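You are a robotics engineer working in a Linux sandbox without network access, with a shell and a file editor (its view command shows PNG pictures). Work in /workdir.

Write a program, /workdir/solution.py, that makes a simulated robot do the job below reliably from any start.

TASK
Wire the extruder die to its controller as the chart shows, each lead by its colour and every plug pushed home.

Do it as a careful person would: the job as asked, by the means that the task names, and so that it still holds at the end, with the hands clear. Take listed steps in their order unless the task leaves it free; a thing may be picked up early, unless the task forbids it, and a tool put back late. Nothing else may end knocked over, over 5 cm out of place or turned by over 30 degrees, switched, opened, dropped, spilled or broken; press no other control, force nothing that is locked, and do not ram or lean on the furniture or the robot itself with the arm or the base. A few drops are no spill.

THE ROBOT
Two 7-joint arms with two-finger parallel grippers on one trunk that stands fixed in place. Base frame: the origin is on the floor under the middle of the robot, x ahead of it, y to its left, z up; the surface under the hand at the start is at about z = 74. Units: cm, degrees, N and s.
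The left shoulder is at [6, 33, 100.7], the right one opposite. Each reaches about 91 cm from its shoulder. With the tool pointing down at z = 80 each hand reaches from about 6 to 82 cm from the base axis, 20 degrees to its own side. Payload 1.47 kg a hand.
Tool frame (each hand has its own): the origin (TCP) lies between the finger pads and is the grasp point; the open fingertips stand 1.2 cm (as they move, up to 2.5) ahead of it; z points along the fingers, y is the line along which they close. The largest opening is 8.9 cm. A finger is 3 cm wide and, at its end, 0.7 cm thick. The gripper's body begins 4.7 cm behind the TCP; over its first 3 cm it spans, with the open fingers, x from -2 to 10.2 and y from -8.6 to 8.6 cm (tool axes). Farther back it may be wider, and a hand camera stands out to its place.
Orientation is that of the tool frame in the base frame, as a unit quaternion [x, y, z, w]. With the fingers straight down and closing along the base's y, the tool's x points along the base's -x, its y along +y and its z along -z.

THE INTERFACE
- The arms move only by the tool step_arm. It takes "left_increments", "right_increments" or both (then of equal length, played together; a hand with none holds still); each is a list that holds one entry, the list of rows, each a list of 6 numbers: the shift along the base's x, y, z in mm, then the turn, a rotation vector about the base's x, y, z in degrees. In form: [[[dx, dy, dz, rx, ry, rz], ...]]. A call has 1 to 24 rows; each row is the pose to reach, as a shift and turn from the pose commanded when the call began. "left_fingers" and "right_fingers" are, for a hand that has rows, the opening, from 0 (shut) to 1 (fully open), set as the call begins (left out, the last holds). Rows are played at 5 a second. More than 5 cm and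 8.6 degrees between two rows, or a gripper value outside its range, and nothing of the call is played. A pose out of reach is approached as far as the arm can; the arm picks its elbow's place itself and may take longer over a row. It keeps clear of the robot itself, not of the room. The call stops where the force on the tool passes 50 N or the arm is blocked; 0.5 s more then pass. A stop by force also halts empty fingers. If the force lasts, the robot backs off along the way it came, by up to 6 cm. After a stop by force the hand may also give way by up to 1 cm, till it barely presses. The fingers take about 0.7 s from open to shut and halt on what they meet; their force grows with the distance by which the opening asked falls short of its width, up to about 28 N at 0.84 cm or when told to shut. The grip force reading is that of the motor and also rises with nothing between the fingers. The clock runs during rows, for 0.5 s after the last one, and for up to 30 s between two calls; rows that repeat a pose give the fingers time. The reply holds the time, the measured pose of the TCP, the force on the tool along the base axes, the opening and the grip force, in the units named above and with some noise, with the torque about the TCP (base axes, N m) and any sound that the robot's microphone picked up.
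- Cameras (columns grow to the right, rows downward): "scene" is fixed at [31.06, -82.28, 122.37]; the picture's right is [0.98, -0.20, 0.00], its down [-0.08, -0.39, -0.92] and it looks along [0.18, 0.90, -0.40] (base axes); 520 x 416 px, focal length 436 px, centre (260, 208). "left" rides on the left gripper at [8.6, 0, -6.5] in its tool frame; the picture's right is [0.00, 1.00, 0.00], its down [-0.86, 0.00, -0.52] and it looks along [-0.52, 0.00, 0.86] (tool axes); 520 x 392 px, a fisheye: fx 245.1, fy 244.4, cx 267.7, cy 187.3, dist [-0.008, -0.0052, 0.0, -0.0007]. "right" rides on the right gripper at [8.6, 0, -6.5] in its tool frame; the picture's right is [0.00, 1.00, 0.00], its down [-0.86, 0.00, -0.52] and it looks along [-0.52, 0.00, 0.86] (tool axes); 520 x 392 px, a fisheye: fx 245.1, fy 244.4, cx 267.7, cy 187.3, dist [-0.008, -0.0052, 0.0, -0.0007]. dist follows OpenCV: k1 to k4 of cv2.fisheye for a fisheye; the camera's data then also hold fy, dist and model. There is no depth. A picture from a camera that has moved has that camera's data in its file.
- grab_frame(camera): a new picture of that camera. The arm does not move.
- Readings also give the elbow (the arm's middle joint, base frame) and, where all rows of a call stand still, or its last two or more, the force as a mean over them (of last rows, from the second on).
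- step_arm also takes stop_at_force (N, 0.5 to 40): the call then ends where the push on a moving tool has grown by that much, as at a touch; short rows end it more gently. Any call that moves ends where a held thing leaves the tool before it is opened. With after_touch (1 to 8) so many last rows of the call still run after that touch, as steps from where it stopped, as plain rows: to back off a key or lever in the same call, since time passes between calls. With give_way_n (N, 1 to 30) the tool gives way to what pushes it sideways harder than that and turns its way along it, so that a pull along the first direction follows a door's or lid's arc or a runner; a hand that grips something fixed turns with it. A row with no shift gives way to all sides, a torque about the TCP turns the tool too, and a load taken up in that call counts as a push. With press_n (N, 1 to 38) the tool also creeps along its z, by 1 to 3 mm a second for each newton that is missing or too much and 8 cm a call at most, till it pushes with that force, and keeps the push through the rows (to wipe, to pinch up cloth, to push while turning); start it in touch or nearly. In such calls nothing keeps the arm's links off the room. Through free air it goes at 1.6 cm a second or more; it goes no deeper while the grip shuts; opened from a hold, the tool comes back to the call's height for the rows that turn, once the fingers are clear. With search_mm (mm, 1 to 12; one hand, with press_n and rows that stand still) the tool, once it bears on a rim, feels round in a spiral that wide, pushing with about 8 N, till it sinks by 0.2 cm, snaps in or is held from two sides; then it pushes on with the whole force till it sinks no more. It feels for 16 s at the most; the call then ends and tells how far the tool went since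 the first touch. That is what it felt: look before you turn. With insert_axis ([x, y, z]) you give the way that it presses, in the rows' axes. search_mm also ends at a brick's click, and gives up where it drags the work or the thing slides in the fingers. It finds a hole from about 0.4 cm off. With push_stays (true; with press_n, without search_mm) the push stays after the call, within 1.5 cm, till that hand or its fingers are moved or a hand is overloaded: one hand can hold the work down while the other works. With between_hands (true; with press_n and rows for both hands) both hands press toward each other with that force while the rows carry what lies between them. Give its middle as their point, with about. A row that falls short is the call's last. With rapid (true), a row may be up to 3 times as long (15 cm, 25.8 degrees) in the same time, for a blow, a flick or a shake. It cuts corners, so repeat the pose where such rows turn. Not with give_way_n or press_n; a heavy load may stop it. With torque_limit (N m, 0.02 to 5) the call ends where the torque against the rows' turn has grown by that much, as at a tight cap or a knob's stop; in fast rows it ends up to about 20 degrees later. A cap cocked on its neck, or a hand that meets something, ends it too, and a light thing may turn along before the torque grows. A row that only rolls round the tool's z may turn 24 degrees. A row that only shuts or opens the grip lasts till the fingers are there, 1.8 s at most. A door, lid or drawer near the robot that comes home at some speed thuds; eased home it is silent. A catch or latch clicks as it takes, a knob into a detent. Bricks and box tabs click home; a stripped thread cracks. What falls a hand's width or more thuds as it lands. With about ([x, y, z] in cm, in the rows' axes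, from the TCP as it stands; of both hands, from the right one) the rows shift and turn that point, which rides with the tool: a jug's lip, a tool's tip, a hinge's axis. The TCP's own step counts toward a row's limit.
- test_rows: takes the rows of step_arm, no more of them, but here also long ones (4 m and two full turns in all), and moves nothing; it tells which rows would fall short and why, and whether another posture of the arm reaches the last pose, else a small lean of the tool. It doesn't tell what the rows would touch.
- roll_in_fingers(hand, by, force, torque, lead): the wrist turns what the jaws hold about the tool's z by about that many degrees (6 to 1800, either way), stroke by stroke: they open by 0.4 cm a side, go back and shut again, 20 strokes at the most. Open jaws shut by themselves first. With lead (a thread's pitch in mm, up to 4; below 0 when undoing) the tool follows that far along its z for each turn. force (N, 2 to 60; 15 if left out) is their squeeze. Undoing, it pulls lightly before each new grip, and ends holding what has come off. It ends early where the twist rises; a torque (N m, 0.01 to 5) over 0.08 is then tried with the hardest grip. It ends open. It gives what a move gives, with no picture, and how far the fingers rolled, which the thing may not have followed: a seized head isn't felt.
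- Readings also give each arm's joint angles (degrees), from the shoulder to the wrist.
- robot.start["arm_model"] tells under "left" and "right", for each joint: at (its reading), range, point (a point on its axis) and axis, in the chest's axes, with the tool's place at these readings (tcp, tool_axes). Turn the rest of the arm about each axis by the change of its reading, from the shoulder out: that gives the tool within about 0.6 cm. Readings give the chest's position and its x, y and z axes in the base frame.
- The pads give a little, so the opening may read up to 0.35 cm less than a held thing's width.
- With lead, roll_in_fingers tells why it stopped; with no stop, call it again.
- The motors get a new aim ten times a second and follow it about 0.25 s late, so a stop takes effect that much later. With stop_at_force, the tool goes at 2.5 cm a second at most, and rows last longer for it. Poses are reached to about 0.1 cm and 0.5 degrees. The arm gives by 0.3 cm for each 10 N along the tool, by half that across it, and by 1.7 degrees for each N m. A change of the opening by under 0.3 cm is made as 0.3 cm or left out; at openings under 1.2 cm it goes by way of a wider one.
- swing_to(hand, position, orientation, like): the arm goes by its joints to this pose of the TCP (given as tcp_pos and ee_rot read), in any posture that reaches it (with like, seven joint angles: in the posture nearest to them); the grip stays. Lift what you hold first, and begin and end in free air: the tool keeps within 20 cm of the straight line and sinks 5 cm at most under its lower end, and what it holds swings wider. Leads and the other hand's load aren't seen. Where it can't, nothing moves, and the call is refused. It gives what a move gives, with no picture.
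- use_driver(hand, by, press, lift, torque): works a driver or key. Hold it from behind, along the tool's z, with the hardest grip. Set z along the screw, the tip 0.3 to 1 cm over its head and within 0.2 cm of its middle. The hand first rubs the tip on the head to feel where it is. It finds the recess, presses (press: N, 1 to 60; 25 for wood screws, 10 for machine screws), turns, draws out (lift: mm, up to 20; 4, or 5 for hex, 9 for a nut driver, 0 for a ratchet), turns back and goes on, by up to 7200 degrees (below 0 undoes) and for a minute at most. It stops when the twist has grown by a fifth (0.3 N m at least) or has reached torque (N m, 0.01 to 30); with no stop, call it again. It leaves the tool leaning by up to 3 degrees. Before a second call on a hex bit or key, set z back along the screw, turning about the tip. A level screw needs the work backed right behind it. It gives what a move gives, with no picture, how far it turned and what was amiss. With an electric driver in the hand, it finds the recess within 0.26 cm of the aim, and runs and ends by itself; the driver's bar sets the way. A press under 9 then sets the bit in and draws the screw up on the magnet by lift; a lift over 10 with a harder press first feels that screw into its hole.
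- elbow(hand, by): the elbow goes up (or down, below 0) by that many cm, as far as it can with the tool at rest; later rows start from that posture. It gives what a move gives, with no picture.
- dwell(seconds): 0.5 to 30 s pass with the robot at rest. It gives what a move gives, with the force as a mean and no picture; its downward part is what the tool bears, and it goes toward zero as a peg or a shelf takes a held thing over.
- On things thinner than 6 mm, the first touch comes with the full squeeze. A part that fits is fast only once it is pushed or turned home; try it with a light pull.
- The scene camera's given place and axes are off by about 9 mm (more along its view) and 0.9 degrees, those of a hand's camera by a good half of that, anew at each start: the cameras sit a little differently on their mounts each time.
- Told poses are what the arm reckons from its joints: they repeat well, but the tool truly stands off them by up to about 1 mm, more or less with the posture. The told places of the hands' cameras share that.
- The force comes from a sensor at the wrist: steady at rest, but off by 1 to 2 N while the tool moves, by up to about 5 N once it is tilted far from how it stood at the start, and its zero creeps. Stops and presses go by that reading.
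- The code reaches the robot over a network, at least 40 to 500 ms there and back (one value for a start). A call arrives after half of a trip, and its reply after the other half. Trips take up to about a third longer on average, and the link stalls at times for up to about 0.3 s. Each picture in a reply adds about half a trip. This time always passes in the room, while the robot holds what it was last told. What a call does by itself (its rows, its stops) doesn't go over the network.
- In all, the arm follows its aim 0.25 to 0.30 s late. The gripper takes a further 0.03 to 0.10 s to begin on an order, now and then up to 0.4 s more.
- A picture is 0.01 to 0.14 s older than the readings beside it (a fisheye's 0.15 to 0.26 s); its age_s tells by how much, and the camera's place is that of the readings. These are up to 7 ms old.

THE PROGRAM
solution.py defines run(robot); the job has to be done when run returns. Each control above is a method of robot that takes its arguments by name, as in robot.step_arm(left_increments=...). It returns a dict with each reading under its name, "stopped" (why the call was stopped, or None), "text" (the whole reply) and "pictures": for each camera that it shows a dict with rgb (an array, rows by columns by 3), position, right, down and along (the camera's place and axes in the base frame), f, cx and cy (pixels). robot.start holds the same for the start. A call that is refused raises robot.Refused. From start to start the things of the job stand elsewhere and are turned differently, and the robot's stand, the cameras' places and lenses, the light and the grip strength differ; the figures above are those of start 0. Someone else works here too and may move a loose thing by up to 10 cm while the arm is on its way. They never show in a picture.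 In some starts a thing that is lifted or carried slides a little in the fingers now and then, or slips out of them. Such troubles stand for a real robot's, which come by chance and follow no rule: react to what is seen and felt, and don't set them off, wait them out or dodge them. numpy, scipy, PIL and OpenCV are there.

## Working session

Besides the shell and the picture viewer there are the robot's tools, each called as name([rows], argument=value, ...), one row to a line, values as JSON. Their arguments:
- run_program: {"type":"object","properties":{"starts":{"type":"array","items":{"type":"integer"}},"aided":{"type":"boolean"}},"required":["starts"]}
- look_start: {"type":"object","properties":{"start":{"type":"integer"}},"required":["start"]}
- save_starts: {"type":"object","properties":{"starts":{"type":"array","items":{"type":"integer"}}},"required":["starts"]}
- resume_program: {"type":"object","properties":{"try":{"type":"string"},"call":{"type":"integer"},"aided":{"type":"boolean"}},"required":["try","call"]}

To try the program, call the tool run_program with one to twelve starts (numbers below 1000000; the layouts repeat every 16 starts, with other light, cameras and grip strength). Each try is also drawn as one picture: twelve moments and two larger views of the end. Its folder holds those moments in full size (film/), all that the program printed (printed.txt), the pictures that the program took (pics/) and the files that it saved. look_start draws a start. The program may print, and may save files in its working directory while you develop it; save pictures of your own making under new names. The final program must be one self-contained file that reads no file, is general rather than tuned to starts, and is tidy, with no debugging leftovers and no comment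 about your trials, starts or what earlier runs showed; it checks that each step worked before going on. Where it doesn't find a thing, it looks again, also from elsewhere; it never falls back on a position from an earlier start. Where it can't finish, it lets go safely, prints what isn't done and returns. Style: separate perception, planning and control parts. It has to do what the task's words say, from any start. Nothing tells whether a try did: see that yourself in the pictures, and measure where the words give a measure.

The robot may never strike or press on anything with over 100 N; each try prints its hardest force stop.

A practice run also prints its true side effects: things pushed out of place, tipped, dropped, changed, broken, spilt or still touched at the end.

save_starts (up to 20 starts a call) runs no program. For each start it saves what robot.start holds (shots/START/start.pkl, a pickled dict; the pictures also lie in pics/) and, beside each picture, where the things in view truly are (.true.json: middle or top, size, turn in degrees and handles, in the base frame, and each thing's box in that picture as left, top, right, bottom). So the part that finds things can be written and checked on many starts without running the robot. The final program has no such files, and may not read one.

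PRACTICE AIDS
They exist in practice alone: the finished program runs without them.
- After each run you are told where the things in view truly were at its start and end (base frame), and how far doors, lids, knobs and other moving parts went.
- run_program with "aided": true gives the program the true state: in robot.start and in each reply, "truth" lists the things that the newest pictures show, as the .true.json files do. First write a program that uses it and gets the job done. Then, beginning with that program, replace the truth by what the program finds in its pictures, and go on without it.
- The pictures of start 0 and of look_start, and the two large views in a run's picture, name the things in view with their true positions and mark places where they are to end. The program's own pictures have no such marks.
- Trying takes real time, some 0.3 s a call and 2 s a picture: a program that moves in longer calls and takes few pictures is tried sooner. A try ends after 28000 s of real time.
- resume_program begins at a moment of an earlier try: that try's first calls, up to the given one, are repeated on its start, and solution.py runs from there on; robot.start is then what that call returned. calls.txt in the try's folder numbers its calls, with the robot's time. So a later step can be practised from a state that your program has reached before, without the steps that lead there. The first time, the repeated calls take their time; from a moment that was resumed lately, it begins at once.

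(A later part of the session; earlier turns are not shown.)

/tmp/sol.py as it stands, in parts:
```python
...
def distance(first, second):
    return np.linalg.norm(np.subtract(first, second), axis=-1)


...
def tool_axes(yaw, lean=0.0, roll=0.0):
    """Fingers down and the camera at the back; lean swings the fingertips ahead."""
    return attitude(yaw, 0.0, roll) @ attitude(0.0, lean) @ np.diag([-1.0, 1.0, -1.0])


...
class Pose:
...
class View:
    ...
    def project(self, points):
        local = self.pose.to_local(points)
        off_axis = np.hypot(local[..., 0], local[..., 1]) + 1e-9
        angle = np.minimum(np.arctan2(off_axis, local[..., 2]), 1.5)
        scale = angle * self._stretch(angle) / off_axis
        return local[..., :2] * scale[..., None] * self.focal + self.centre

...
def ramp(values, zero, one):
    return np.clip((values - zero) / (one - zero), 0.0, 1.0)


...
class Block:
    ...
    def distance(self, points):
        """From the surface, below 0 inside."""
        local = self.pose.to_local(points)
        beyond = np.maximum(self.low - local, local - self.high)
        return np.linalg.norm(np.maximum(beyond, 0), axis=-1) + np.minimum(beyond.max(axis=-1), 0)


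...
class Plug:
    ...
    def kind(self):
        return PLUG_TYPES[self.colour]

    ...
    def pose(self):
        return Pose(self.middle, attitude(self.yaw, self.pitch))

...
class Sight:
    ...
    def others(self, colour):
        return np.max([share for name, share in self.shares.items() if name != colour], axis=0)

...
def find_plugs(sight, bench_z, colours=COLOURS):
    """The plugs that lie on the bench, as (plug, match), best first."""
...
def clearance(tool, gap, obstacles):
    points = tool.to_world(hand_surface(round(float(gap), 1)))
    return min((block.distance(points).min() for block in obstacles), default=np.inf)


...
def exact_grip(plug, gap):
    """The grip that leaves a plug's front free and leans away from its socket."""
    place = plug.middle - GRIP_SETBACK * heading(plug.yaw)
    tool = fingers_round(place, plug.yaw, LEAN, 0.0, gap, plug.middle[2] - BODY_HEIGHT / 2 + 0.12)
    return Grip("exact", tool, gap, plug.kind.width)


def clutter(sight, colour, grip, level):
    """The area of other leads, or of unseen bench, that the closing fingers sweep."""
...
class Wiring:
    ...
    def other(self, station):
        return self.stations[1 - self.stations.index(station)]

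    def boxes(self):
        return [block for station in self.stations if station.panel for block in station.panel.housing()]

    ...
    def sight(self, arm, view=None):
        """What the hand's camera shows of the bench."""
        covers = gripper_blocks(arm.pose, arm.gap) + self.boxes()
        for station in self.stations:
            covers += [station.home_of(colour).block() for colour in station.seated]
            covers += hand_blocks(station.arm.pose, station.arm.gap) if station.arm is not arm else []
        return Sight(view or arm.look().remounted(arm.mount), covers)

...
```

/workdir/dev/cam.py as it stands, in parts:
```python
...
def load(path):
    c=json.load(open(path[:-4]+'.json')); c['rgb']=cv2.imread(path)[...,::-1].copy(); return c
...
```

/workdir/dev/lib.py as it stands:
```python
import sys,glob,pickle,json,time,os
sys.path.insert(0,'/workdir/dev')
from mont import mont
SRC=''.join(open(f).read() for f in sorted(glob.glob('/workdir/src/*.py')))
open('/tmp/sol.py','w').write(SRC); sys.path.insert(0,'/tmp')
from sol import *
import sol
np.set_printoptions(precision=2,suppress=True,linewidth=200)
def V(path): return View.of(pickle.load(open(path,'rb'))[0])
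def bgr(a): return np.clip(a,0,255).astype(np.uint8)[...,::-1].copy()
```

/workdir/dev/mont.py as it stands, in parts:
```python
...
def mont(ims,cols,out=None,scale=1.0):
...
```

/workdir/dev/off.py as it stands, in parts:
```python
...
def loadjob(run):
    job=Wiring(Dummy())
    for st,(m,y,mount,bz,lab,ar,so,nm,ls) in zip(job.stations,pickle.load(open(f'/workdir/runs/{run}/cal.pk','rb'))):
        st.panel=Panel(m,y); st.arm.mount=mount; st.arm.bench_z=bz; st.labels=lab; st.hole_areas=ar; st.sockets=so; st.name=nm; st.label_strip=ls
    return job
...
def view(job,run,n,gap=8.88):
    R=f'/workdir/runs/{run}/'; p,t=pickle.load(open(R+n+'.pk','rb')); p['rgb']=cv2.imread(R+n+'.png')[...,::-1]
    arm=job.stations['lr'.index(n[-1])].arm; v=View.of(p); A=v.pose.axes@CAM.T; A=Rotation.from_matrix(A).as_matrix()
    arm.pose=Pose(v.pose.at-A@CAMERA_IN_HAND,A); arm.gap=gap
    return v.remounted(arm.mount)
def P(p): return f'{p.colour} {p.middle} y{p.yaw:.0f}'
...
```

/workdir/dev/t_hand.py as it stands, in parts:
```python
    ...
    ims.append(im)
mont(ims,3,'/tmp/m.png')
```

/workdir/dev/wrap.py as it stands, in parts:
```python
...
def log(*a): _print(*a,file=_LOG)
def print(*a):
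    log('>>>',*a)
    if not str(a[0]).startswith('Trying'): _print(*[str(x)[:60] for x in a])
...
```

```bash
cd /workdir; mkdir -p bak && cp -r src bak/src_015; dev/sum.sh 015_start70 015_start57 015_start68 015_start51 | tr '\n' '|' | sed 's/|##/\n##/g'
```

```text
## 015_start70|46 d bla 51,23 y75 hook(c2.74 r0)|55 d bla 47,22 y65 OK |68 c gre 47,-14 y-81 OK |82 d gre 49,33 y75 hook(c2.35 r0) <86 something is under the fingers at the green plug.>|91 d gre 49,33 y80 hook(c2.45 r0)|100 d gre 45,33 y80 body(c2.13 r0) lay39,28|112 d gre 39,29 y74 OK  TRACK0.7,0.01,0.01,-0.0|126 c blu 42,-17 y-92 OK  TRACK0.72,0.03,-0.01,-0.0|140 d blu 43,29 y85 (nosink) OK  TRACK0.66,0.01,0.08,-0.1|154 c bla 46,-23 y-84 OK  TRACK0.65,0.01,0.1,-0.0|169 d yel 30,20 y90 body(c1.68 r0) lay28,20 TRACK0.67,0.02,0.09,-0.1|181 d yel 28,19 y90 OK  TRACK0.67,-0.02,0.08,-0.1|195 c yel 30,-24 y-101 OK  TRACK0.7,-0.01,0.11,-0.0|209 c red 38,-23 y-81 OK  TRACK0.68,-0.01,0.11,-0.1|223 d red 30,32 y84 (nosink) OK  TRACK0.72,-0.11,-0.2,0.2 [bla -0.12] [blu -0.1] [gre -0.09] [red -0.1] [yel -0.09] [bla -0.0] [blu -0.02] [gre 0.02] [red 0.01] [yel -0.03] TRACK0.72,-0.02,0.08,0.1|END real 936 s, clock 585, calls 243, pics 66
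## 015_start57|<10 the left hand was stopped on its way: stopped in row 1 (left hand): the held thing left the >|50 c red 52,-5 y-93 hook(c3.61 r0)|60 c red 50,-4 y-57 body(c1.73 r16) lay39,-3|72 c blu 42,-7 y-103 body(c1.68 r-10) lay40,-9|84 c red 39,-3 y-83 (nosink) OK |97 c bla 50,-17 y-87 body(c1.22 r10) lay47,-23|109 d bla 49,29 y89 body(c1.97 r0) lay42,28|121 c gre 46,-18 y-87 body(c1.80 r0) lay43,-18|133 c blu 41,-9 y-104 body(c1.77 r0) lay38,-9|145 c gre 43,-18 y-86 OK -0.21,0.00,-0.06|162 c blu 38,-9 y-100 OK |176 d blu 51,30 y74 OK 0.24,-0.02,-0.02|192 d gre 45,32 y73 body(c1.68 r0) lay37,28|204 d gre 37,29 y79 OK |218 d bla 42,28 y83 OK  TRACK0.82,-0.07,0.32,0.0|231 c bla 47,-23 y-89 OK |248 d red 47,40 y82 OK 0.06,-0.32,-0.03|262 c yel 33,-11 y-84 OK |276 d yel 28,33 y105 OK 0.16,-0.29,-0.01 [bla -0.07] [blu -0.18] [gre -0.11] [red -0.07] [yel -0.13] [bla -0.03] [blu -0.01] [gre 0.2] [red 0.12] [yel -0.01]|END real 1032 s, clock 631, calls 296, pics 75
## 015_start68|47 c bla 58,-20 y-89 body(c2.08 r10) lay55,-20|59 d gre 56,20 y85 body(c1.70 r0) lay54,26|71 c red 46,-20 y-83 OK |85 d gre 54,26 y85 OK |99 d yel 43,20 y80 body(c1.70 r0) lay45,22|111 c bla 55,-20 y-93 (nosink) OK |128 c gre 51,-26 y-89 OK |142 d blu 50,22 y99 OK 0.23,0.04,0.06|158 c blu 59,-29 y-73 body(c1.23 r10) lay56,-30|170 c blu 56,-30 y-76 OK  TRACK0.94,-0.19,-0.29,0.0|184 d yel 45,22 y81 OK  TRACK0.93,0.28,0.16,-0.1|198 c yel 35,-29 y-101 OK -0.08,0.29,0.01|212 d bla 57,32 y95 OK |227 d red 40,29 y97 OK  [bla -0.36] [blu -0.39] [gre -0.2] [red -0.17] [yel -0.29] TRACK0.95,0.26,0.14,0.3 [bla -0.06] [blu -0.06] [gre -0.02] [red -0.03] [yel -0.05]|END real 947 s, clock 561, calls 247, pics 63
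## 015_start51|43 c bla 53,-11 y-89 body(c1.51 r10) lay44,-22|55 d blu 45,27 y93 (nosink) OK |69 d gre 51,30 y91 WAY lay47,38|81 d bla 53,30 y83 OK |95 c gre 52,-14 y-85 OK |109 d gre 47,35 y92 <115 the left hand was stopped with the plug: it fell short.> lay40,27|122 d gre 39,29 y47 OK |136 c bla 45,-15 y-95 body(c1.38 r-10) lay39,-10|148 c bla 39,-10 y-97 OK |162 c blu 48,-23 y-88 OK |176 c red 42,-17 y-90 OK |190 d red 42,37 y90 OK 0.24,-0.07,0.11|204 d yel 28,23 y102 207:swing OK  TRACK0.88,0.06,0.26,-0.2|222 c yel 37,-17 y-98 OK  TRACK0.85,0.26,-0.07,0.5 [bla -0.26] [blu -0.26] [gre -0.28] [red -0.26] [yel -0.21] [bla -0.17] [blu -0.13] [gre -0.11] [red -0.12] [yel -0.16]|END real 917 s, clock 532, calls 241, pics 63|
```

View /workdir/runs/015_start57/film.png

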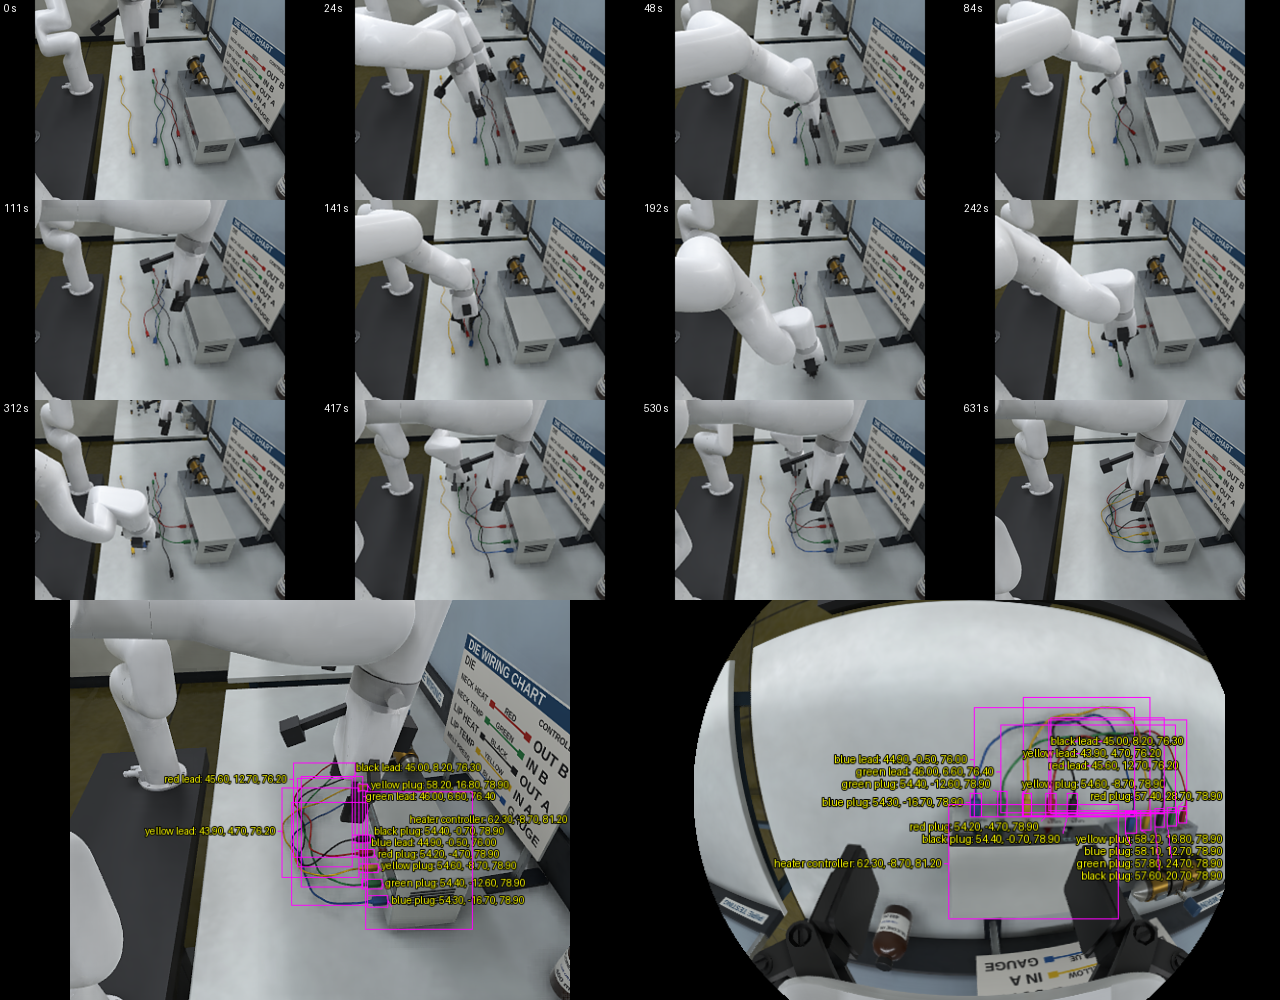

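```bash
cd /workdir/runs && sed -n '7,14p' 015_start57/log.txt | cut -c1-170; sed -n '/^110 /,/^117 /p' 015_start51/log.txt | cut -c1-150;  sed -n '/^205 /,/^209 /p' 015_start51/log.txt | cut -c1-150; grep "pres=" 015*/log.txt | grep -v sank | cut -c1-220; grep -h "pres=" -B1 015*/log.txt | awk '/stop=5/{t=substr($2,2)} /pres=/{printf "%d ", substr($2,2)-t}'; cd ../dev; cat > t_clut.py <<'EOF'
from off import *
ims=[]
for run,n,col in [a.split(':') for a in sys.argv[1:]]:
    job=loadjob(run); v=view(job,run,n,2.9); st=job.stations['lr'.index(n[-1])]; job.other(st).arm.pose=Pose(np.array([30,-90.*st.arm.outward,120]),tool_axes(0)); s=job.sight(st.arm,v)
    ps=[p for p,_ in find_plugs(s,st.arm.bench_z) if p.colour.startswith(col)]; p=min(ps,key=lambda p:distance(p.middle,v.pose.at))
    im=bgr(v.rgb); fo=np.maximum(ramp(s.others(p.colour),.3,.7),.3*(1-s.bench)); ov=im.copy(); ov[...,2]=np.maximum(ov[...,2]*.6,fo*255); ov[...,:2]=ov[...,:2]*.6
    for play in (1.3,.8):
        g=exact_grip(p,p.kind.width+play); print(n,P(p),play,'clutter %.2f'%clutter(s,p.colour,g,st.arm.bench_z+.3),'clear %.2f'%clearance(g.tool,g.gap,job.boxes()))
    c=v.project(p.middle).astype(int); y0=max(0,c[1]-65); x0=max(0,c[0]-65)
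    ims+=[x[y0:y0+130,x0:x0+130] for x in (im,ov)]
mont(ims,6,'/tmp/m.png',2)
EOF
python3 t_clut.py 015_start70:v171l:yel 015_start57:v123r:gre 015_start57:v135r:blu 015_start57:v194l:gre 015_start68:v061l:gre 015_start68:v101l:yel
```

```text
  7 t7 r n2  [ 43.04 -13.17 100.89] y-0 l17.8 F-0,0,0 g 8.87 J41,-22,-8,136,-16,52,-138
  8 t10 l n10 fing=0.16 [40.89 27.77 78.27] y-0 l13.8 F0,-0,-0 g 1.43 J82,-11,-83,160,-55,13,-130
  9 t12 l n16 stop=3 [40.98 27.66 76.75] y-0 l12.6 F-18,4,40 g 1.6 J111,-7,-111,159,-50,9,-132 the force on the tool changed by as much
 10 t13 l n4  [40.97 27.68 77.87] y-0 l13.4 F0,-0,-0 g 1.39 J83,-7,-83,160,-47,10,-135 the held thing left the tool; the comman
>>> Trying again: the left hand was stopped on its way: stopped in row 1 (left hand): the held thing left the tool; the commanded pose is now the measured one.
 11 t16 l n9 fing=0.16 [40.99 27.75 78.26] y0 l13.9 F-0,-0,0 g 1.39 J80,-9,-80,160,-51,11,-133
 12 t18 l n16 stop=3 [41.09 27.71 76.76] y0 l13.6 F-7,1,15 g 1.39 J116,-5,-116,160,-46,6,-136 the force on the tool changed by as much
 13 t20 l n4  [40.91 27.8  86.32] y-0 l14.3 F0,-0,-0 g 1.39 J64,-37,-59,158,-55,41,-132
110 t214 l n13 fing=0.33 [46.52 40.24 85.11] y92 l-20.1 F0,-1,0 g 2.88 J-90,11,72,134,12,49,-114
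111 PIC v111l
--- CLOSE green [46.65 34.6  74.49] y92 p0 exact gap2.6 w1.30 c0.00 y92 roll0 [46.68 33.5  76.78] 
112 t217 l n9 fing=0.29 [46.71 33.08 78.34] y92 l14.2 F-0,0,-1 g 2.56 J-104,-27,112,140,21,34,-96
113 t220 l n7 stop=4 [46.65 33.52 76.75] y92 l13.9 F-0,0,-1 g 2.56 J-108,-29,117,140,24,32,-98 the force on the tool changed by as much
114 t221 l n4 fing=0 [46.65 33.51 76.79] y92 l13.9 F-0,0,0 g 1.32 J-108,-29,117,140,24,32,-98
115 t225 l n21  [56.08 32.51 83.51] y2 l13.9 F-0,-1,-1 g 1.32 J-174,-10,175,134,-2,22,-176
>>> Trying again: the left hand was stopped with the plug: it fell short.
--- LAY from [57.17 32.58 81.21] to [39.67 26.58 73.89] yaw 2 -> 2
116 t229 l n16  [38.46 26.5  78.02] y2 l13.8 F-0,-0,-0 g 1.32 J-138,7,141,165,-44,9,-131
117 t231 l n6 stop=3 [38.58 26.51 76.79] y2 l13.8 F-0,-0,-0 g 1.32 J-137,2,141,165,-45,5,-130
205 t447 l n14 fing=0.33 [28.21 28.65 86.34] y97 l-19.7 F0,-1,0 g 2.88 J-156,56,141,175,-15,53,-75
206 t451 l n14  [ 36.09  25.99 100.  ] y-0 l15.1 F-1,-0,-0 g 2.88 J-124,55,149,152,-36,70,-135
207 swing_to left None [64.3, -43.0, -33.6, 127.1, -22.1, 90.8, -142.0]
208 t459 l n14 fing=0.33 [26.91 28.23 85.21] y102 l-19.8 F-0,-1,1 g 2.88 J19,-60,-35,179,-13,52,-72
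209 PIC v209l
015_start51/log.txt: 63 t112 l n3 pres=9 sear=5 [57.96 20.26 81.25] y-13 l13.3 F-11,3,3 g 1.6 J-1,19,15,126,-11,23,-171 the left tool went since the first touch
015_start57/log.txt: 92 t169 r n3 pres=9 sear=5 [53.07 -4.67 81.31] y0 l13.4 F-8,-0,1 g 1.33 J44,22,-11,121,-7,27,-141 the right tool went since the first touc heard: snap
015_start68/log.txt:120 t241 r n3 pres=9 sear=5 [60.17 -7.94 81.35] y5 l13.4 F-9,4,3 g 1.33 J3,30,24,109,-29,33,-139 the right tool went since the first touc
015_start70/log.txt:148 t342 l n3 pres=9 sear=5 [52.15 14.45 81.25] y6 l13.3 F-7,2,-2 g 1.59 J23,14,-0,132,-17,24,-136 the left tool went since the first touch
015_start70/log.txt:231 t564 l n3 pres=9 sear=5 [50.8  30.47 81.28] y5 l13.6 F-13,-3,4 g 1.33 J19,6,-15,145,-2,17,-170 the left tool went since the first touch
18 10 4 9 12 11 7 15 10 8 18 7 10 11 7 18 10 7 8 6 10 10 17 11 15 14 11 12 11 10 12 7 10 11 17 6 10 4 9 18 v171l yellow [29.76 19.85 74.62] y89 1.3 clutter 1.06 clear 18.34
v171l yellow [29.76 19.85 74.62] y89 0.8 clutter 0.77 clear 18.52
v123r green [ 45.54 -17.74  74.61] y-86 1.3 clutter 1.76 clear 3.75
v123r green [ 45.54 -17.74  74.61] y-86 0.8 clutter 1.82 clear 3.93
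v135r blue [40.55 -8.7  74.61] y-103 1.3 clutter 1.61 clear 7.74
v135r blue [40.55 -8.7  74.61] y-103 0.8 clutter 1.49 clear 7.91
v194l green [45.1  31.89 74.58] y73 1.3 clutter 1.05 clear 7.60
v194l green [45.1  31.89 74.58] y73 0.8 clutter 0.76 clear 7.77
v061l green [55.62 20.08 74.63] y85 1.3 clutter 1.22 clear 2.08
v061l green [55.62 20.08 74.63] y85 0.8 clutter 1.21 clear 2.26
v101l yellow [43.02 20.34 74.63] y80 1.3 clutter 1.28 clear 14.77
v101l yellow [43.02 20.34 74.63] y80 0.8 clutter 1.24 clear 14.95
```

View /tmp/m.png

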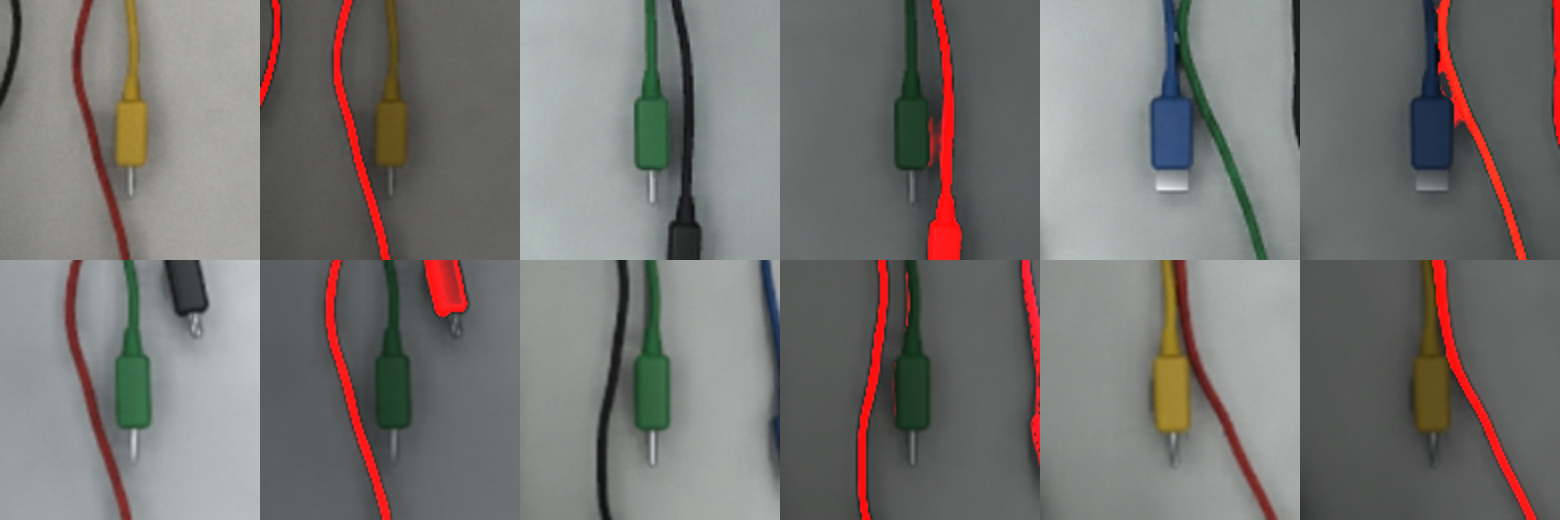

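```bash
cd /workdir/runs && python3 - <<'EOF'
import re,glob
import numpy as np
import matplotlib; matplotlib.use('Agg')
EOF
python3 - <<'EOF'
import re,glob
for f in sorted(glob.glob('/workdir/runs/015*/log.txt')):
    for h in 'lr':
        out=[];mx=0;m6=99;m4=0;last=None
        for l in open(f):
            m=re.match(r'\s*(\d+) t\d+ '+h+r' .*\[(.*?)\] y\S+ l(\S+) .* J(\S+)',l)
            if m:
                J=[int(x) for x in m.group(4).split(',')]; z=float(m.group(2).split()[2])
                if abs(J[2])>abs(mx): mx=J[2]
                m6=min(m6,J[5]); m4=max(m4,J[3])
                if z>106 and abs(float(m.group(3))+13)<1: out.append(f'({mx}){J[2]}'); mx=0
        print(f[14:25],h,' '.join(out),'minj6',m6,'maxj4',m4)
EOF
python3 - <<'EOF'
import pickle
d=pickle.load(open('/workdir/shots/0/start.pkl','rb'))['arm_model']
for h in d:
    J=d[h]['joints'] if 'joints' in d[h] else d[h]
    print(h,[(j['range']) for j in J] if isinstance(J,list) else J.keys())
print([ (j['point'],j['axis']) for j in d['left']['joints'][:4]])
EOF
```

```text
015_start51 l (-105)-105 (-111)-96 (-83)61 (51)51 (76)76 (175)71 (97)76 (141)80 (149)63 (62)61 minj6 5 maxj4 179
015_start51 r (-26)-26 (-23)-16 (-19)-19 (-45)-45 (-56)-31 (-31)-21 (-18)13 (26)26 (57)57 (140)123 minj6 5 maxj4 158
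015_start57 l (-93)-93 (-130)-130 (-113)-113 (-110)-110 (-133)-128 (-106)16 (24)24 (75)49 (145)83 (83)83 (83)83 (93)91 (50)45 minj6 6 maxj4 172
015_start57 r (-21)-21 (-11)-10 (-11)-11 (-14)-13 (-48)-48 (-39)-35 (-32)-16 (-20)-20 (-25)-17 (-10)-10 (-14)3 (30)27 (25)25 (27)27 (46)44 (135)108 (117)107 minj6 4 maxj4 158
015_start68 l (-89)-89 (-109)-91 (-89)-89 (-90)-90 (-122)-92 (-125)-96 (-103)-103 (-103)-103 (-104)-104 (-133)-100 (-90)-33 (-48)-24 (-31)10 minj6 21 maxj4 154
015_start68 r (-111)-111 (-130)11 (20)8 (-4)-1 (20)17 (29)28 (38)38 (37)37 (38)38 (31)31 (36)36 (160)159 (157)157 minj6 15 maxj4 162
015_start70 l (-101)-70 (-70)-70 (-70)-70 (-127)-70 (-91)-58 (-67)-30 (-39)-33 (-41)-41 (-47)-27 (-35)-35 (-30)-30 (-34)-34 (-36)-33 minj6 4 maxj4 175
015_start70 r (-33)-33 (-17)-17 (-24)-24 (-24)-16 (-17)0 (22)17 (95)95 (154)134 (138)127 minj6 10 maxj4 174
left dict_keys(['at', 'range', 'point', 'axis', 'slides', 'tcp', 'tool_axes'])
right dict_keys(['at', 'range', 'point', 'axis', 'slides', 'tcp', 'tool_axes'])Traceback (most recent call last):
  File "<stdin>", line 3, in <module>
ModuleNotFoundError: No module named 'matplotlib'
Traceback (most recent call last):
  File "<stdin>", line 6, in <module>
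KeyError: 'joints'
```

```bash
cd /workdir && wc -l src/*.py && cat src/a_head.py src/f_arm.py
```

```text
  261 src/a_head.py
  176 src/b_panel.py
  207 src/c_plug.py
  120 src/d_chart.py
  223 src/e_plan.py
  104 src/f_arm.py
  481 src/g_job.py
 1572 total
"""Wire the extruder die to its controller as the chart shows.

Units are cm and degrees in the robot's base frame. The file has four parts:
geometry, perception (pictures in, places out), planning (places in, poses out)
and control (the only part that talks to the robot).
"""
import functools
import itertools
from dataclasses import dataclass, field, replace

import cv2
import numpy as np
from scipy import ndimage
from scipy.optimize import least_squares, minimize
from scipy.spatial import cKDTree
from scipy.spatial.transform import Rotation

# ----------------------------------------------------------------------------
# Sizes of the equipment
# ----------------------------------------------------------------------------
BENCH_Z = 74.0              # rough; each hand feels for the true height
SOCKET_HEIGHT = 4.9         # above the bench
SOCKET_PITCH = 4.0
SOCKETS = 5
BOX_WIDTH, BOX_DEPTH, BOX_HEIGHT = 23.0, 13.0, 14.4
TOP_HEIGHT, TOP_SETBACK = 24.0, 2.2     # the die's barrel and sensor
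LEAD_LENGTH = 52.0

BODY_LENGTH, BODY_HEIGHT, BODY_ROUNDING = 2.8, 1.2, 0.22
RELIEF_LENGTH, RELIEF_RADII = 1.05, (0.39, 0.27)
CABLE_RADIUS = 0.22
CATCH_DEPTH = 0.37          # a plug meets its socket's catch this far short of home


@dataclass(frozen=True)
class PlugType:
    width: float            # of the body
    pin: float              # length of the metal part
    hole: float             # area of its socket's mouth
    flat: bool              # it fits only with its broad side up


BARREL = PlugType(1.3, 0.95, 0.33, False)
JACK = PlugType(1.3, 1.4, 0.16, False)
BLADE = PlugType(1.6, 0.9, 0.73, True)
PLUG_TYPES = {"red": BARREL, "black": BARREL, "green": JACK, "yellow": JACK, "blue": BLADE}
COLOURS = tuple(PLUG_TYPES)

# ----------------------------------------------------------------------------
# Geometry
# ----------------------------------------------------------------------------
UP = np.array([0.0, 0.0, 1.0])


def distance(first, second):
    return np.linalg.norm(np.subtract(first, second), axis=-1)


def heading(yaw):
    return np.array([np.cos(np.radians(yaw)), np.sin(np.radians(yaw)), 0.0])


def yaw_of(direction):
    return np.degrees(np.arctan2(direction[1], direction[0]))


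def wrap(angle):
    return (angle + 180.0) % 360.0 - 180.0


def attitude(yaw, pitch=0.0, roll=0.0):
    """Axes with x along the heading and raised by pitch, then rolled about x."""
    return Rotation.from_euler("ZYX", [yaw, -pitch, roll], degrees=True).as_matrix()


def tool_axes(yaw, lean=0.0, roll=0.0):
    """Fingers down and the camera at the back; lean swings the fingertips ahead."""
    return attitude(yaw, 0.0, roll) @ attitude(0.0, lean) @ np.diag([-1.0, 1.0, -1.0])


@dataclass(frozen=True)
class Pose:
    at: np.ndarray
    axes: np.ndarray

    def to_world(self, points):
        return np.asarray(points) @ self.axes.T + self.at

    def to_local(self, points):
        return (np.asarray(points) - self.at) @ self.axes

    def carrying(self, local):
        """A pose given in this one's frame, in the base frame."""
        return Pose(self.to_world(local.at), self.axes @ local.axes)

    def inverse(self):
        return Pose(-self.at @ self.axes, self.axes.T)

    def shifted(self, by):
        return Pose(self.at + by, self.axes)

    def turn_to(self, other):
        return Rotation.from_matrix(other.axes @ self.axes.T).as_rotvec(degrees=True)

    def toward(self, other, share):
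        turn = Rotation.from_rotvec(self.turn_to(other) * share, degrees=True).as_matrix()
        return Pose(self.at + (other.at - self.at) * share, turn @ self.axes)


def poses_along(waypoints, stride, turn=8.0):
    """Poses from the first waypoint (left out) through the others, in steps of limited size."""
    poses = []
    for start, end in zip(waypoints, waypoints[1:]):
        count = 1 + int(max(distance(start.at, end.at) / stride, np.linalg.norm(start.turn_to(end)) / turn))
        poses += [start.toward(end, k / count) for k in range(1, count + 1)]
    return poses


def grid(us, vs):
    return np.meshgrid(np.asarray(us, float), np.asarray(vs, float))


def steps(low, high, step):
    return np.arange(low, high + step / 2, step)


@dataclass(frozen=True)
class View:
    """A hand camera's picture, with the camera's pose (axes: right, down, along)."""
    rgb: np.ndarray
    pose: Pose
    focal: np.ndarray
    centre: np.ndarray
    dist: np.ndarray

    @staticmethod
    def of(picture):
        axes = np.array([picture["right"], picture["down"], picture["along"]], float).T
        return View(np.asarray(picture["rgb"], np.float32),
                    Pose(np.array(picture["position"], float), axes),
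                    np.array([picture["f"], picture["fy"]], float),
                    np.array([picture["cx"], picture["cy"]], float),
                    np.array(picture["dist"], float))

    def remounted(self, mount):
        """The view with the camera shifted and turned by mount, in its own axes."""
        turn = Rotation.from_rotvec(mount[3:], degrees=True).as_matrix()
        return replace(self, pose=Pose(self.pose.to_world(mount[:3]), self.pose.axes @ turn))

    def _stretch(self, angle):
        return 1 + sum(k * angle ** (2 * i + 2) for i, k in enumerate(self.dist))

    def project(self, points):
        local = self.pose.to_local(points)
        off_axis = np.hypot(local[..., 0], local[..., 1]) + 1e-9
        angle = np.minimum(np.arctan2(off_axis, local[..., 2]), 1.5)
        scale = angle * self._stretch(angle) / off_axis
        return local[..., :2] * scale[..., None] * self.focal + self.centre

    def rays(self, pixels):
        flat = (np.asarray(pixels, float) - self.centre) / self.focal
        radius = np.hypot(flat[..., 0], flat[..., 1]) + 1e-9
        angle = radius
        for _ in range(4):
            angle = radius / self._stretch(angle)
        local = np.concatenate([flat * (np.sin(angle) / radius)[..., None],
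                                np.cos(angle)[..., None]], axis=-1)
        return local @ self.pose.axes.T

    def on_level(self, pixels, z):
        """Where the pixels' rays meet the level plane at height z."""
        rays = self.rays(pixels)
        reach = (z - self.pose.at[2]) / np.minimum(rays[..., 2:], -1e-3)
        return self.pose.at + rays * reach

    def sample(self, image, points, outside=0.0):
        """The values of an image of this view at a 2-D array of world points."""
        pixels = self.project(points).astype(np.float32)
        return cv2.remap(image, pixels[..., 0], pixels[..., 1], cv2.INTER_LINEAR,
                         borderValue=(outside,) * 4)

    def grey(self):
        return self.rgb.mean(axis=2)


def blur(image, sigma):
    return cv2.GaussianBlur(np.asarray(image, np.float32), (0, 0), sigma)


def disc(radius):
    return cv2.getStructuringElement(cv2.MORPH_ELLIPSE, (2 * radius + 1,) * 2)


def ramp(values, zero, one):
    return np.clip((values - zero) / (one - zero), 0.0, 1.0)


def inside_by(outline, pixels):
    """How far the pixels lie inside the convex hull of the outline's points."""
    hull = outline[cv2.convexHull(outline.astype(np.float32), returnPoints=False)[:, 0]]
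    normals = (np.roll(hull, -1, axis=0) - hull)[:, ::-1] * [-1, 1]
    normals /= np.linalg.norm(normals, axis=1, keepdims=True) + 1e-9
    return (pixels @ normals.T - (hull * normals).sum(axis=1)).min(axis=-1)


@dataclass(frozen=True)
class Block:
    """A box with its sides along the axes of a pose."""
    pose: Pose
    low: tuple
    high: tuple

    def corners(self, margin=0.0):
        spans = zip(np.subtract(self.low, margin), np.add(self.high, margin))
        return self.pose.to_world(np.array(list(itertools.product(*spans))))

    def surface(self, spacing):
        ticks = [np.linspace(a, b, 2 + int((b - a) / spacing)) for a, b in zip(self.low, self.high)]
        points = np.stack(np.meshgrid(*ticks), axis=-1).reshape(-1, 3)
        return self.pose.to_world(points[((points == self.low) | (points == self.high)).any(axis=1)])

    def distance(self, points):
        """From the surface, below 0 inside."""
        local = self.pose.to_local(points)
        beyond = np.maximum(self.low - local, local - self.high)
        return np.linalg.norm(np.maximum(beyond, 0), axis=-1) + np.minimum(beyond.max(axis=-1), 0)


def fingertip_reach(gap):
    """How far the fingertips, which swing on links, stand ahead of the TCP."""
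    return np.sqrt(5.5 ** 2 - (gap / 2 - 0.89) ** 2) - 3.0


def fingertips(tool, gap):
    tip = fingertip_reach(gap)
    return [Block(tool, (-1.5, side, tip - 1.4), (1.5, side + 0.72, tip)) for side in (gap / 2, -gap / 2 - 0.72)]


def gripper_blocks(tool, gap):
    """The shape of the fingers, of the knuckles that they swing on and of the gripper's front."""
    tip, half, knuckle = fingertip_reach(gap), gap / 2, 5.45 + 0.36 * gap
    blocks = fingertips(tool, gap)
    for depth, outer, back, front in ((1.5, half + 1.3, tip - 3.2, tip - 1.4), (1.6, half + 1.8, tip - 4.5, tip - 3.2),
                                      (1.6, knuckle - 1.4, -4.2, tip - 4.5), (1.8, knuckle, -7.5, -4.2)):
        blocks += [Block(tool, (-depth, low, back), (depth, high, front))
                   for low, high in ((half, outer), (-outer, -half))]
    return blocks + [Block(tool, (-2.4, -5.2, -8.0), (2.4, 5.2, -4.7))]


def hand_blocks(tool, gap):
    """The shape of a whole hand: the gripper, its body, its connector, the camera and the wrist."""
    return gripper_blocks(tool, gap) + [Block(tool, (-3.7, -5.2, -16.0), (3.7, 5.2, -8.0)),
                                        Block(tool, (-5.5, -2.0, -13.0), (0.0, 2.0, -8.0)),
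                                        Block(tool, (0.0, -2.0, -13.0), (11.0, 2.0, -5.5)),
                                        Block(tool, (-5.1, -5.1, -28.0), (5.1, 5.1, -16.0))]


def lowest_point(tool, gap):
    return min(tip.corners()[:, 2].min() for tip in fingertips(tool, gap))

# ----------------------------------------------------------------------------
# Control: one arm
# ----------------------------------------------------------------------------
class Setback(Exception):
    """A step didn't have the effect that it should have."""


def heard(sound, reply):
    return any("heard" in line and sound in line for line in reply.get("text", "").splitlines())


class Arm:
    FAST, CARRYING, CAREFUL = 4.0, 2.0, 0.3     # cm for each row

    def __init__(self, robot, side):
        self.robot, self.side = robot, side
        self.outward = 1 if side == "left" else -1
        self.mount = np.zeros(6)
        self.bench_z = BENCH_Z
        self.held = None            # the pose in the hand of the plug that it holds
        self.heard_pop = False
        self._read(robot.start)
        self.easy_posture = list(self.joints)

    def _read(self, reply):
        self.pose = Pose(np.array(reply[self.side + "_tcp_pos"], float),
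                         Rotation.from_quat(reply[self.side + "_ee_rot"]).as_matrix())
        self.gap = reply[self.side + "_finger_gap"]
        self.joints = reply[self.side + "_joint angles"]
        self.force = np.array(reply[self.side + "_contact_force"], float)
        self.heard_pop |= heard("pop", reply)

    def step(self, poses, gap=None, **options):
        """Play one row for each pose, and return the reply."""
        rows = [[*map(float, 10 * (pose.at - self.pose.at)), *map(float, self.pose.turn_to(pose))] for pose in poses]
        options[self.side + "_increments"] = [rows]
        if gap is not None:
            options[self.side + "_fingers"] = float(min(1.0, gap / OPEN_GAP))
        try:
            reply = self.robot.step_arm(**options)
        except self.robot.Refused as refusal:
            raise Setback(f"a move was refused: {refusal}") from refusal
        self._read(reply)
        return reply

    def follow(self, waypoints, stride, gap=None, **options):
        """Go through the waypoints; returns why the move was stopped, or None."""
        legs = list(waypoints)
        while legs:
            poses = []
            while legs and len(poses) < 20:
                leg = poses_along([poses[-1] if poses else self.pose, legs[0]], stride)
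                if len(poses) + len(leg) <= 20:
                    legs.pop(0)
                poses += leg[:20 - len(poses)]
            stopped = self.step(poses + poses[-1:], gap, **options)["stopped"]
            if stopped:
                return stopped
            if distance(self.pose.at, poses[-1].at) > 1.5 or np.linalg.norm(self.pose.turn_to(poses[-1])) > 12:
                return "it fell short"
        return None

    def go(self, waypoints, stride=FAST, gap=None):
        stopped = self.follow(waypoints, stride, gap)
        if stopped:
            raise Setback(f"the {self.side} hand was stopped on its way: {stopped}")

    def travel(self, goal, obstacles, gap=None):
        """Go round the obstacles to the goal with an empty hand, by way of an easy posture if need be."""
        def way_to(pose):
            return route(self.pose, pose, max(self.gap, gap or 0.0), obstacles, self.outward)

        wrist_is_flipped = self.joints[5] < -10.0
        if wrist_is_flipped or self.follow(way_to(goal), self.FAST, gap):
            free_air = Pose(np.array([36.0, 26.0 * self.outward, BENCH_Z + 34.0]), tool_axes(0.0))
            self.follow(way_to(Pose(free_air.at - 8.0 * UP, tool_axes(0.0, 15.0))), self.FAST)
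            self.swing(free_air)
            self.go(way_to(goal), self.FAST, gap)

    def swing(self, goal):
        try:
            self._read(self.robot.swing_to(hand=self.side, position=goal.at.tolist(), like=self.easy_posture,
                                           orientation=Rotation.from_matrix(goal.axes).as_quat().tolist()))
        except self.robot.Refused as refusal:
            raise Setback(f"a swing was refused: {refusal}") from refusal

    def feel_toward(self, goal, force, stride=CAREFUL):
        """Go slowly to the goal or till a touch; returns how far short of it the hand is."""
        self.follow([goal], stride, stop_at_force=force)
        return distance(self.pose.at, goal.at)

    def set_fingers(self, gap, sink=0.0):
        self.step([self.pose.shifted(-sink * UP)] * 4, gap)

    def look(self):
        """A picture from the hand's camera, with the camera's place as it is told."""
        reply = self.robot.grab_frame(camera=self.side)
        self.heard_pop |= heard("pop", reply)
        return View.of(reply["pictures"][self.side])

    def fingertip_height(self):
        return lowest_point(self.pose, self.gap)
```

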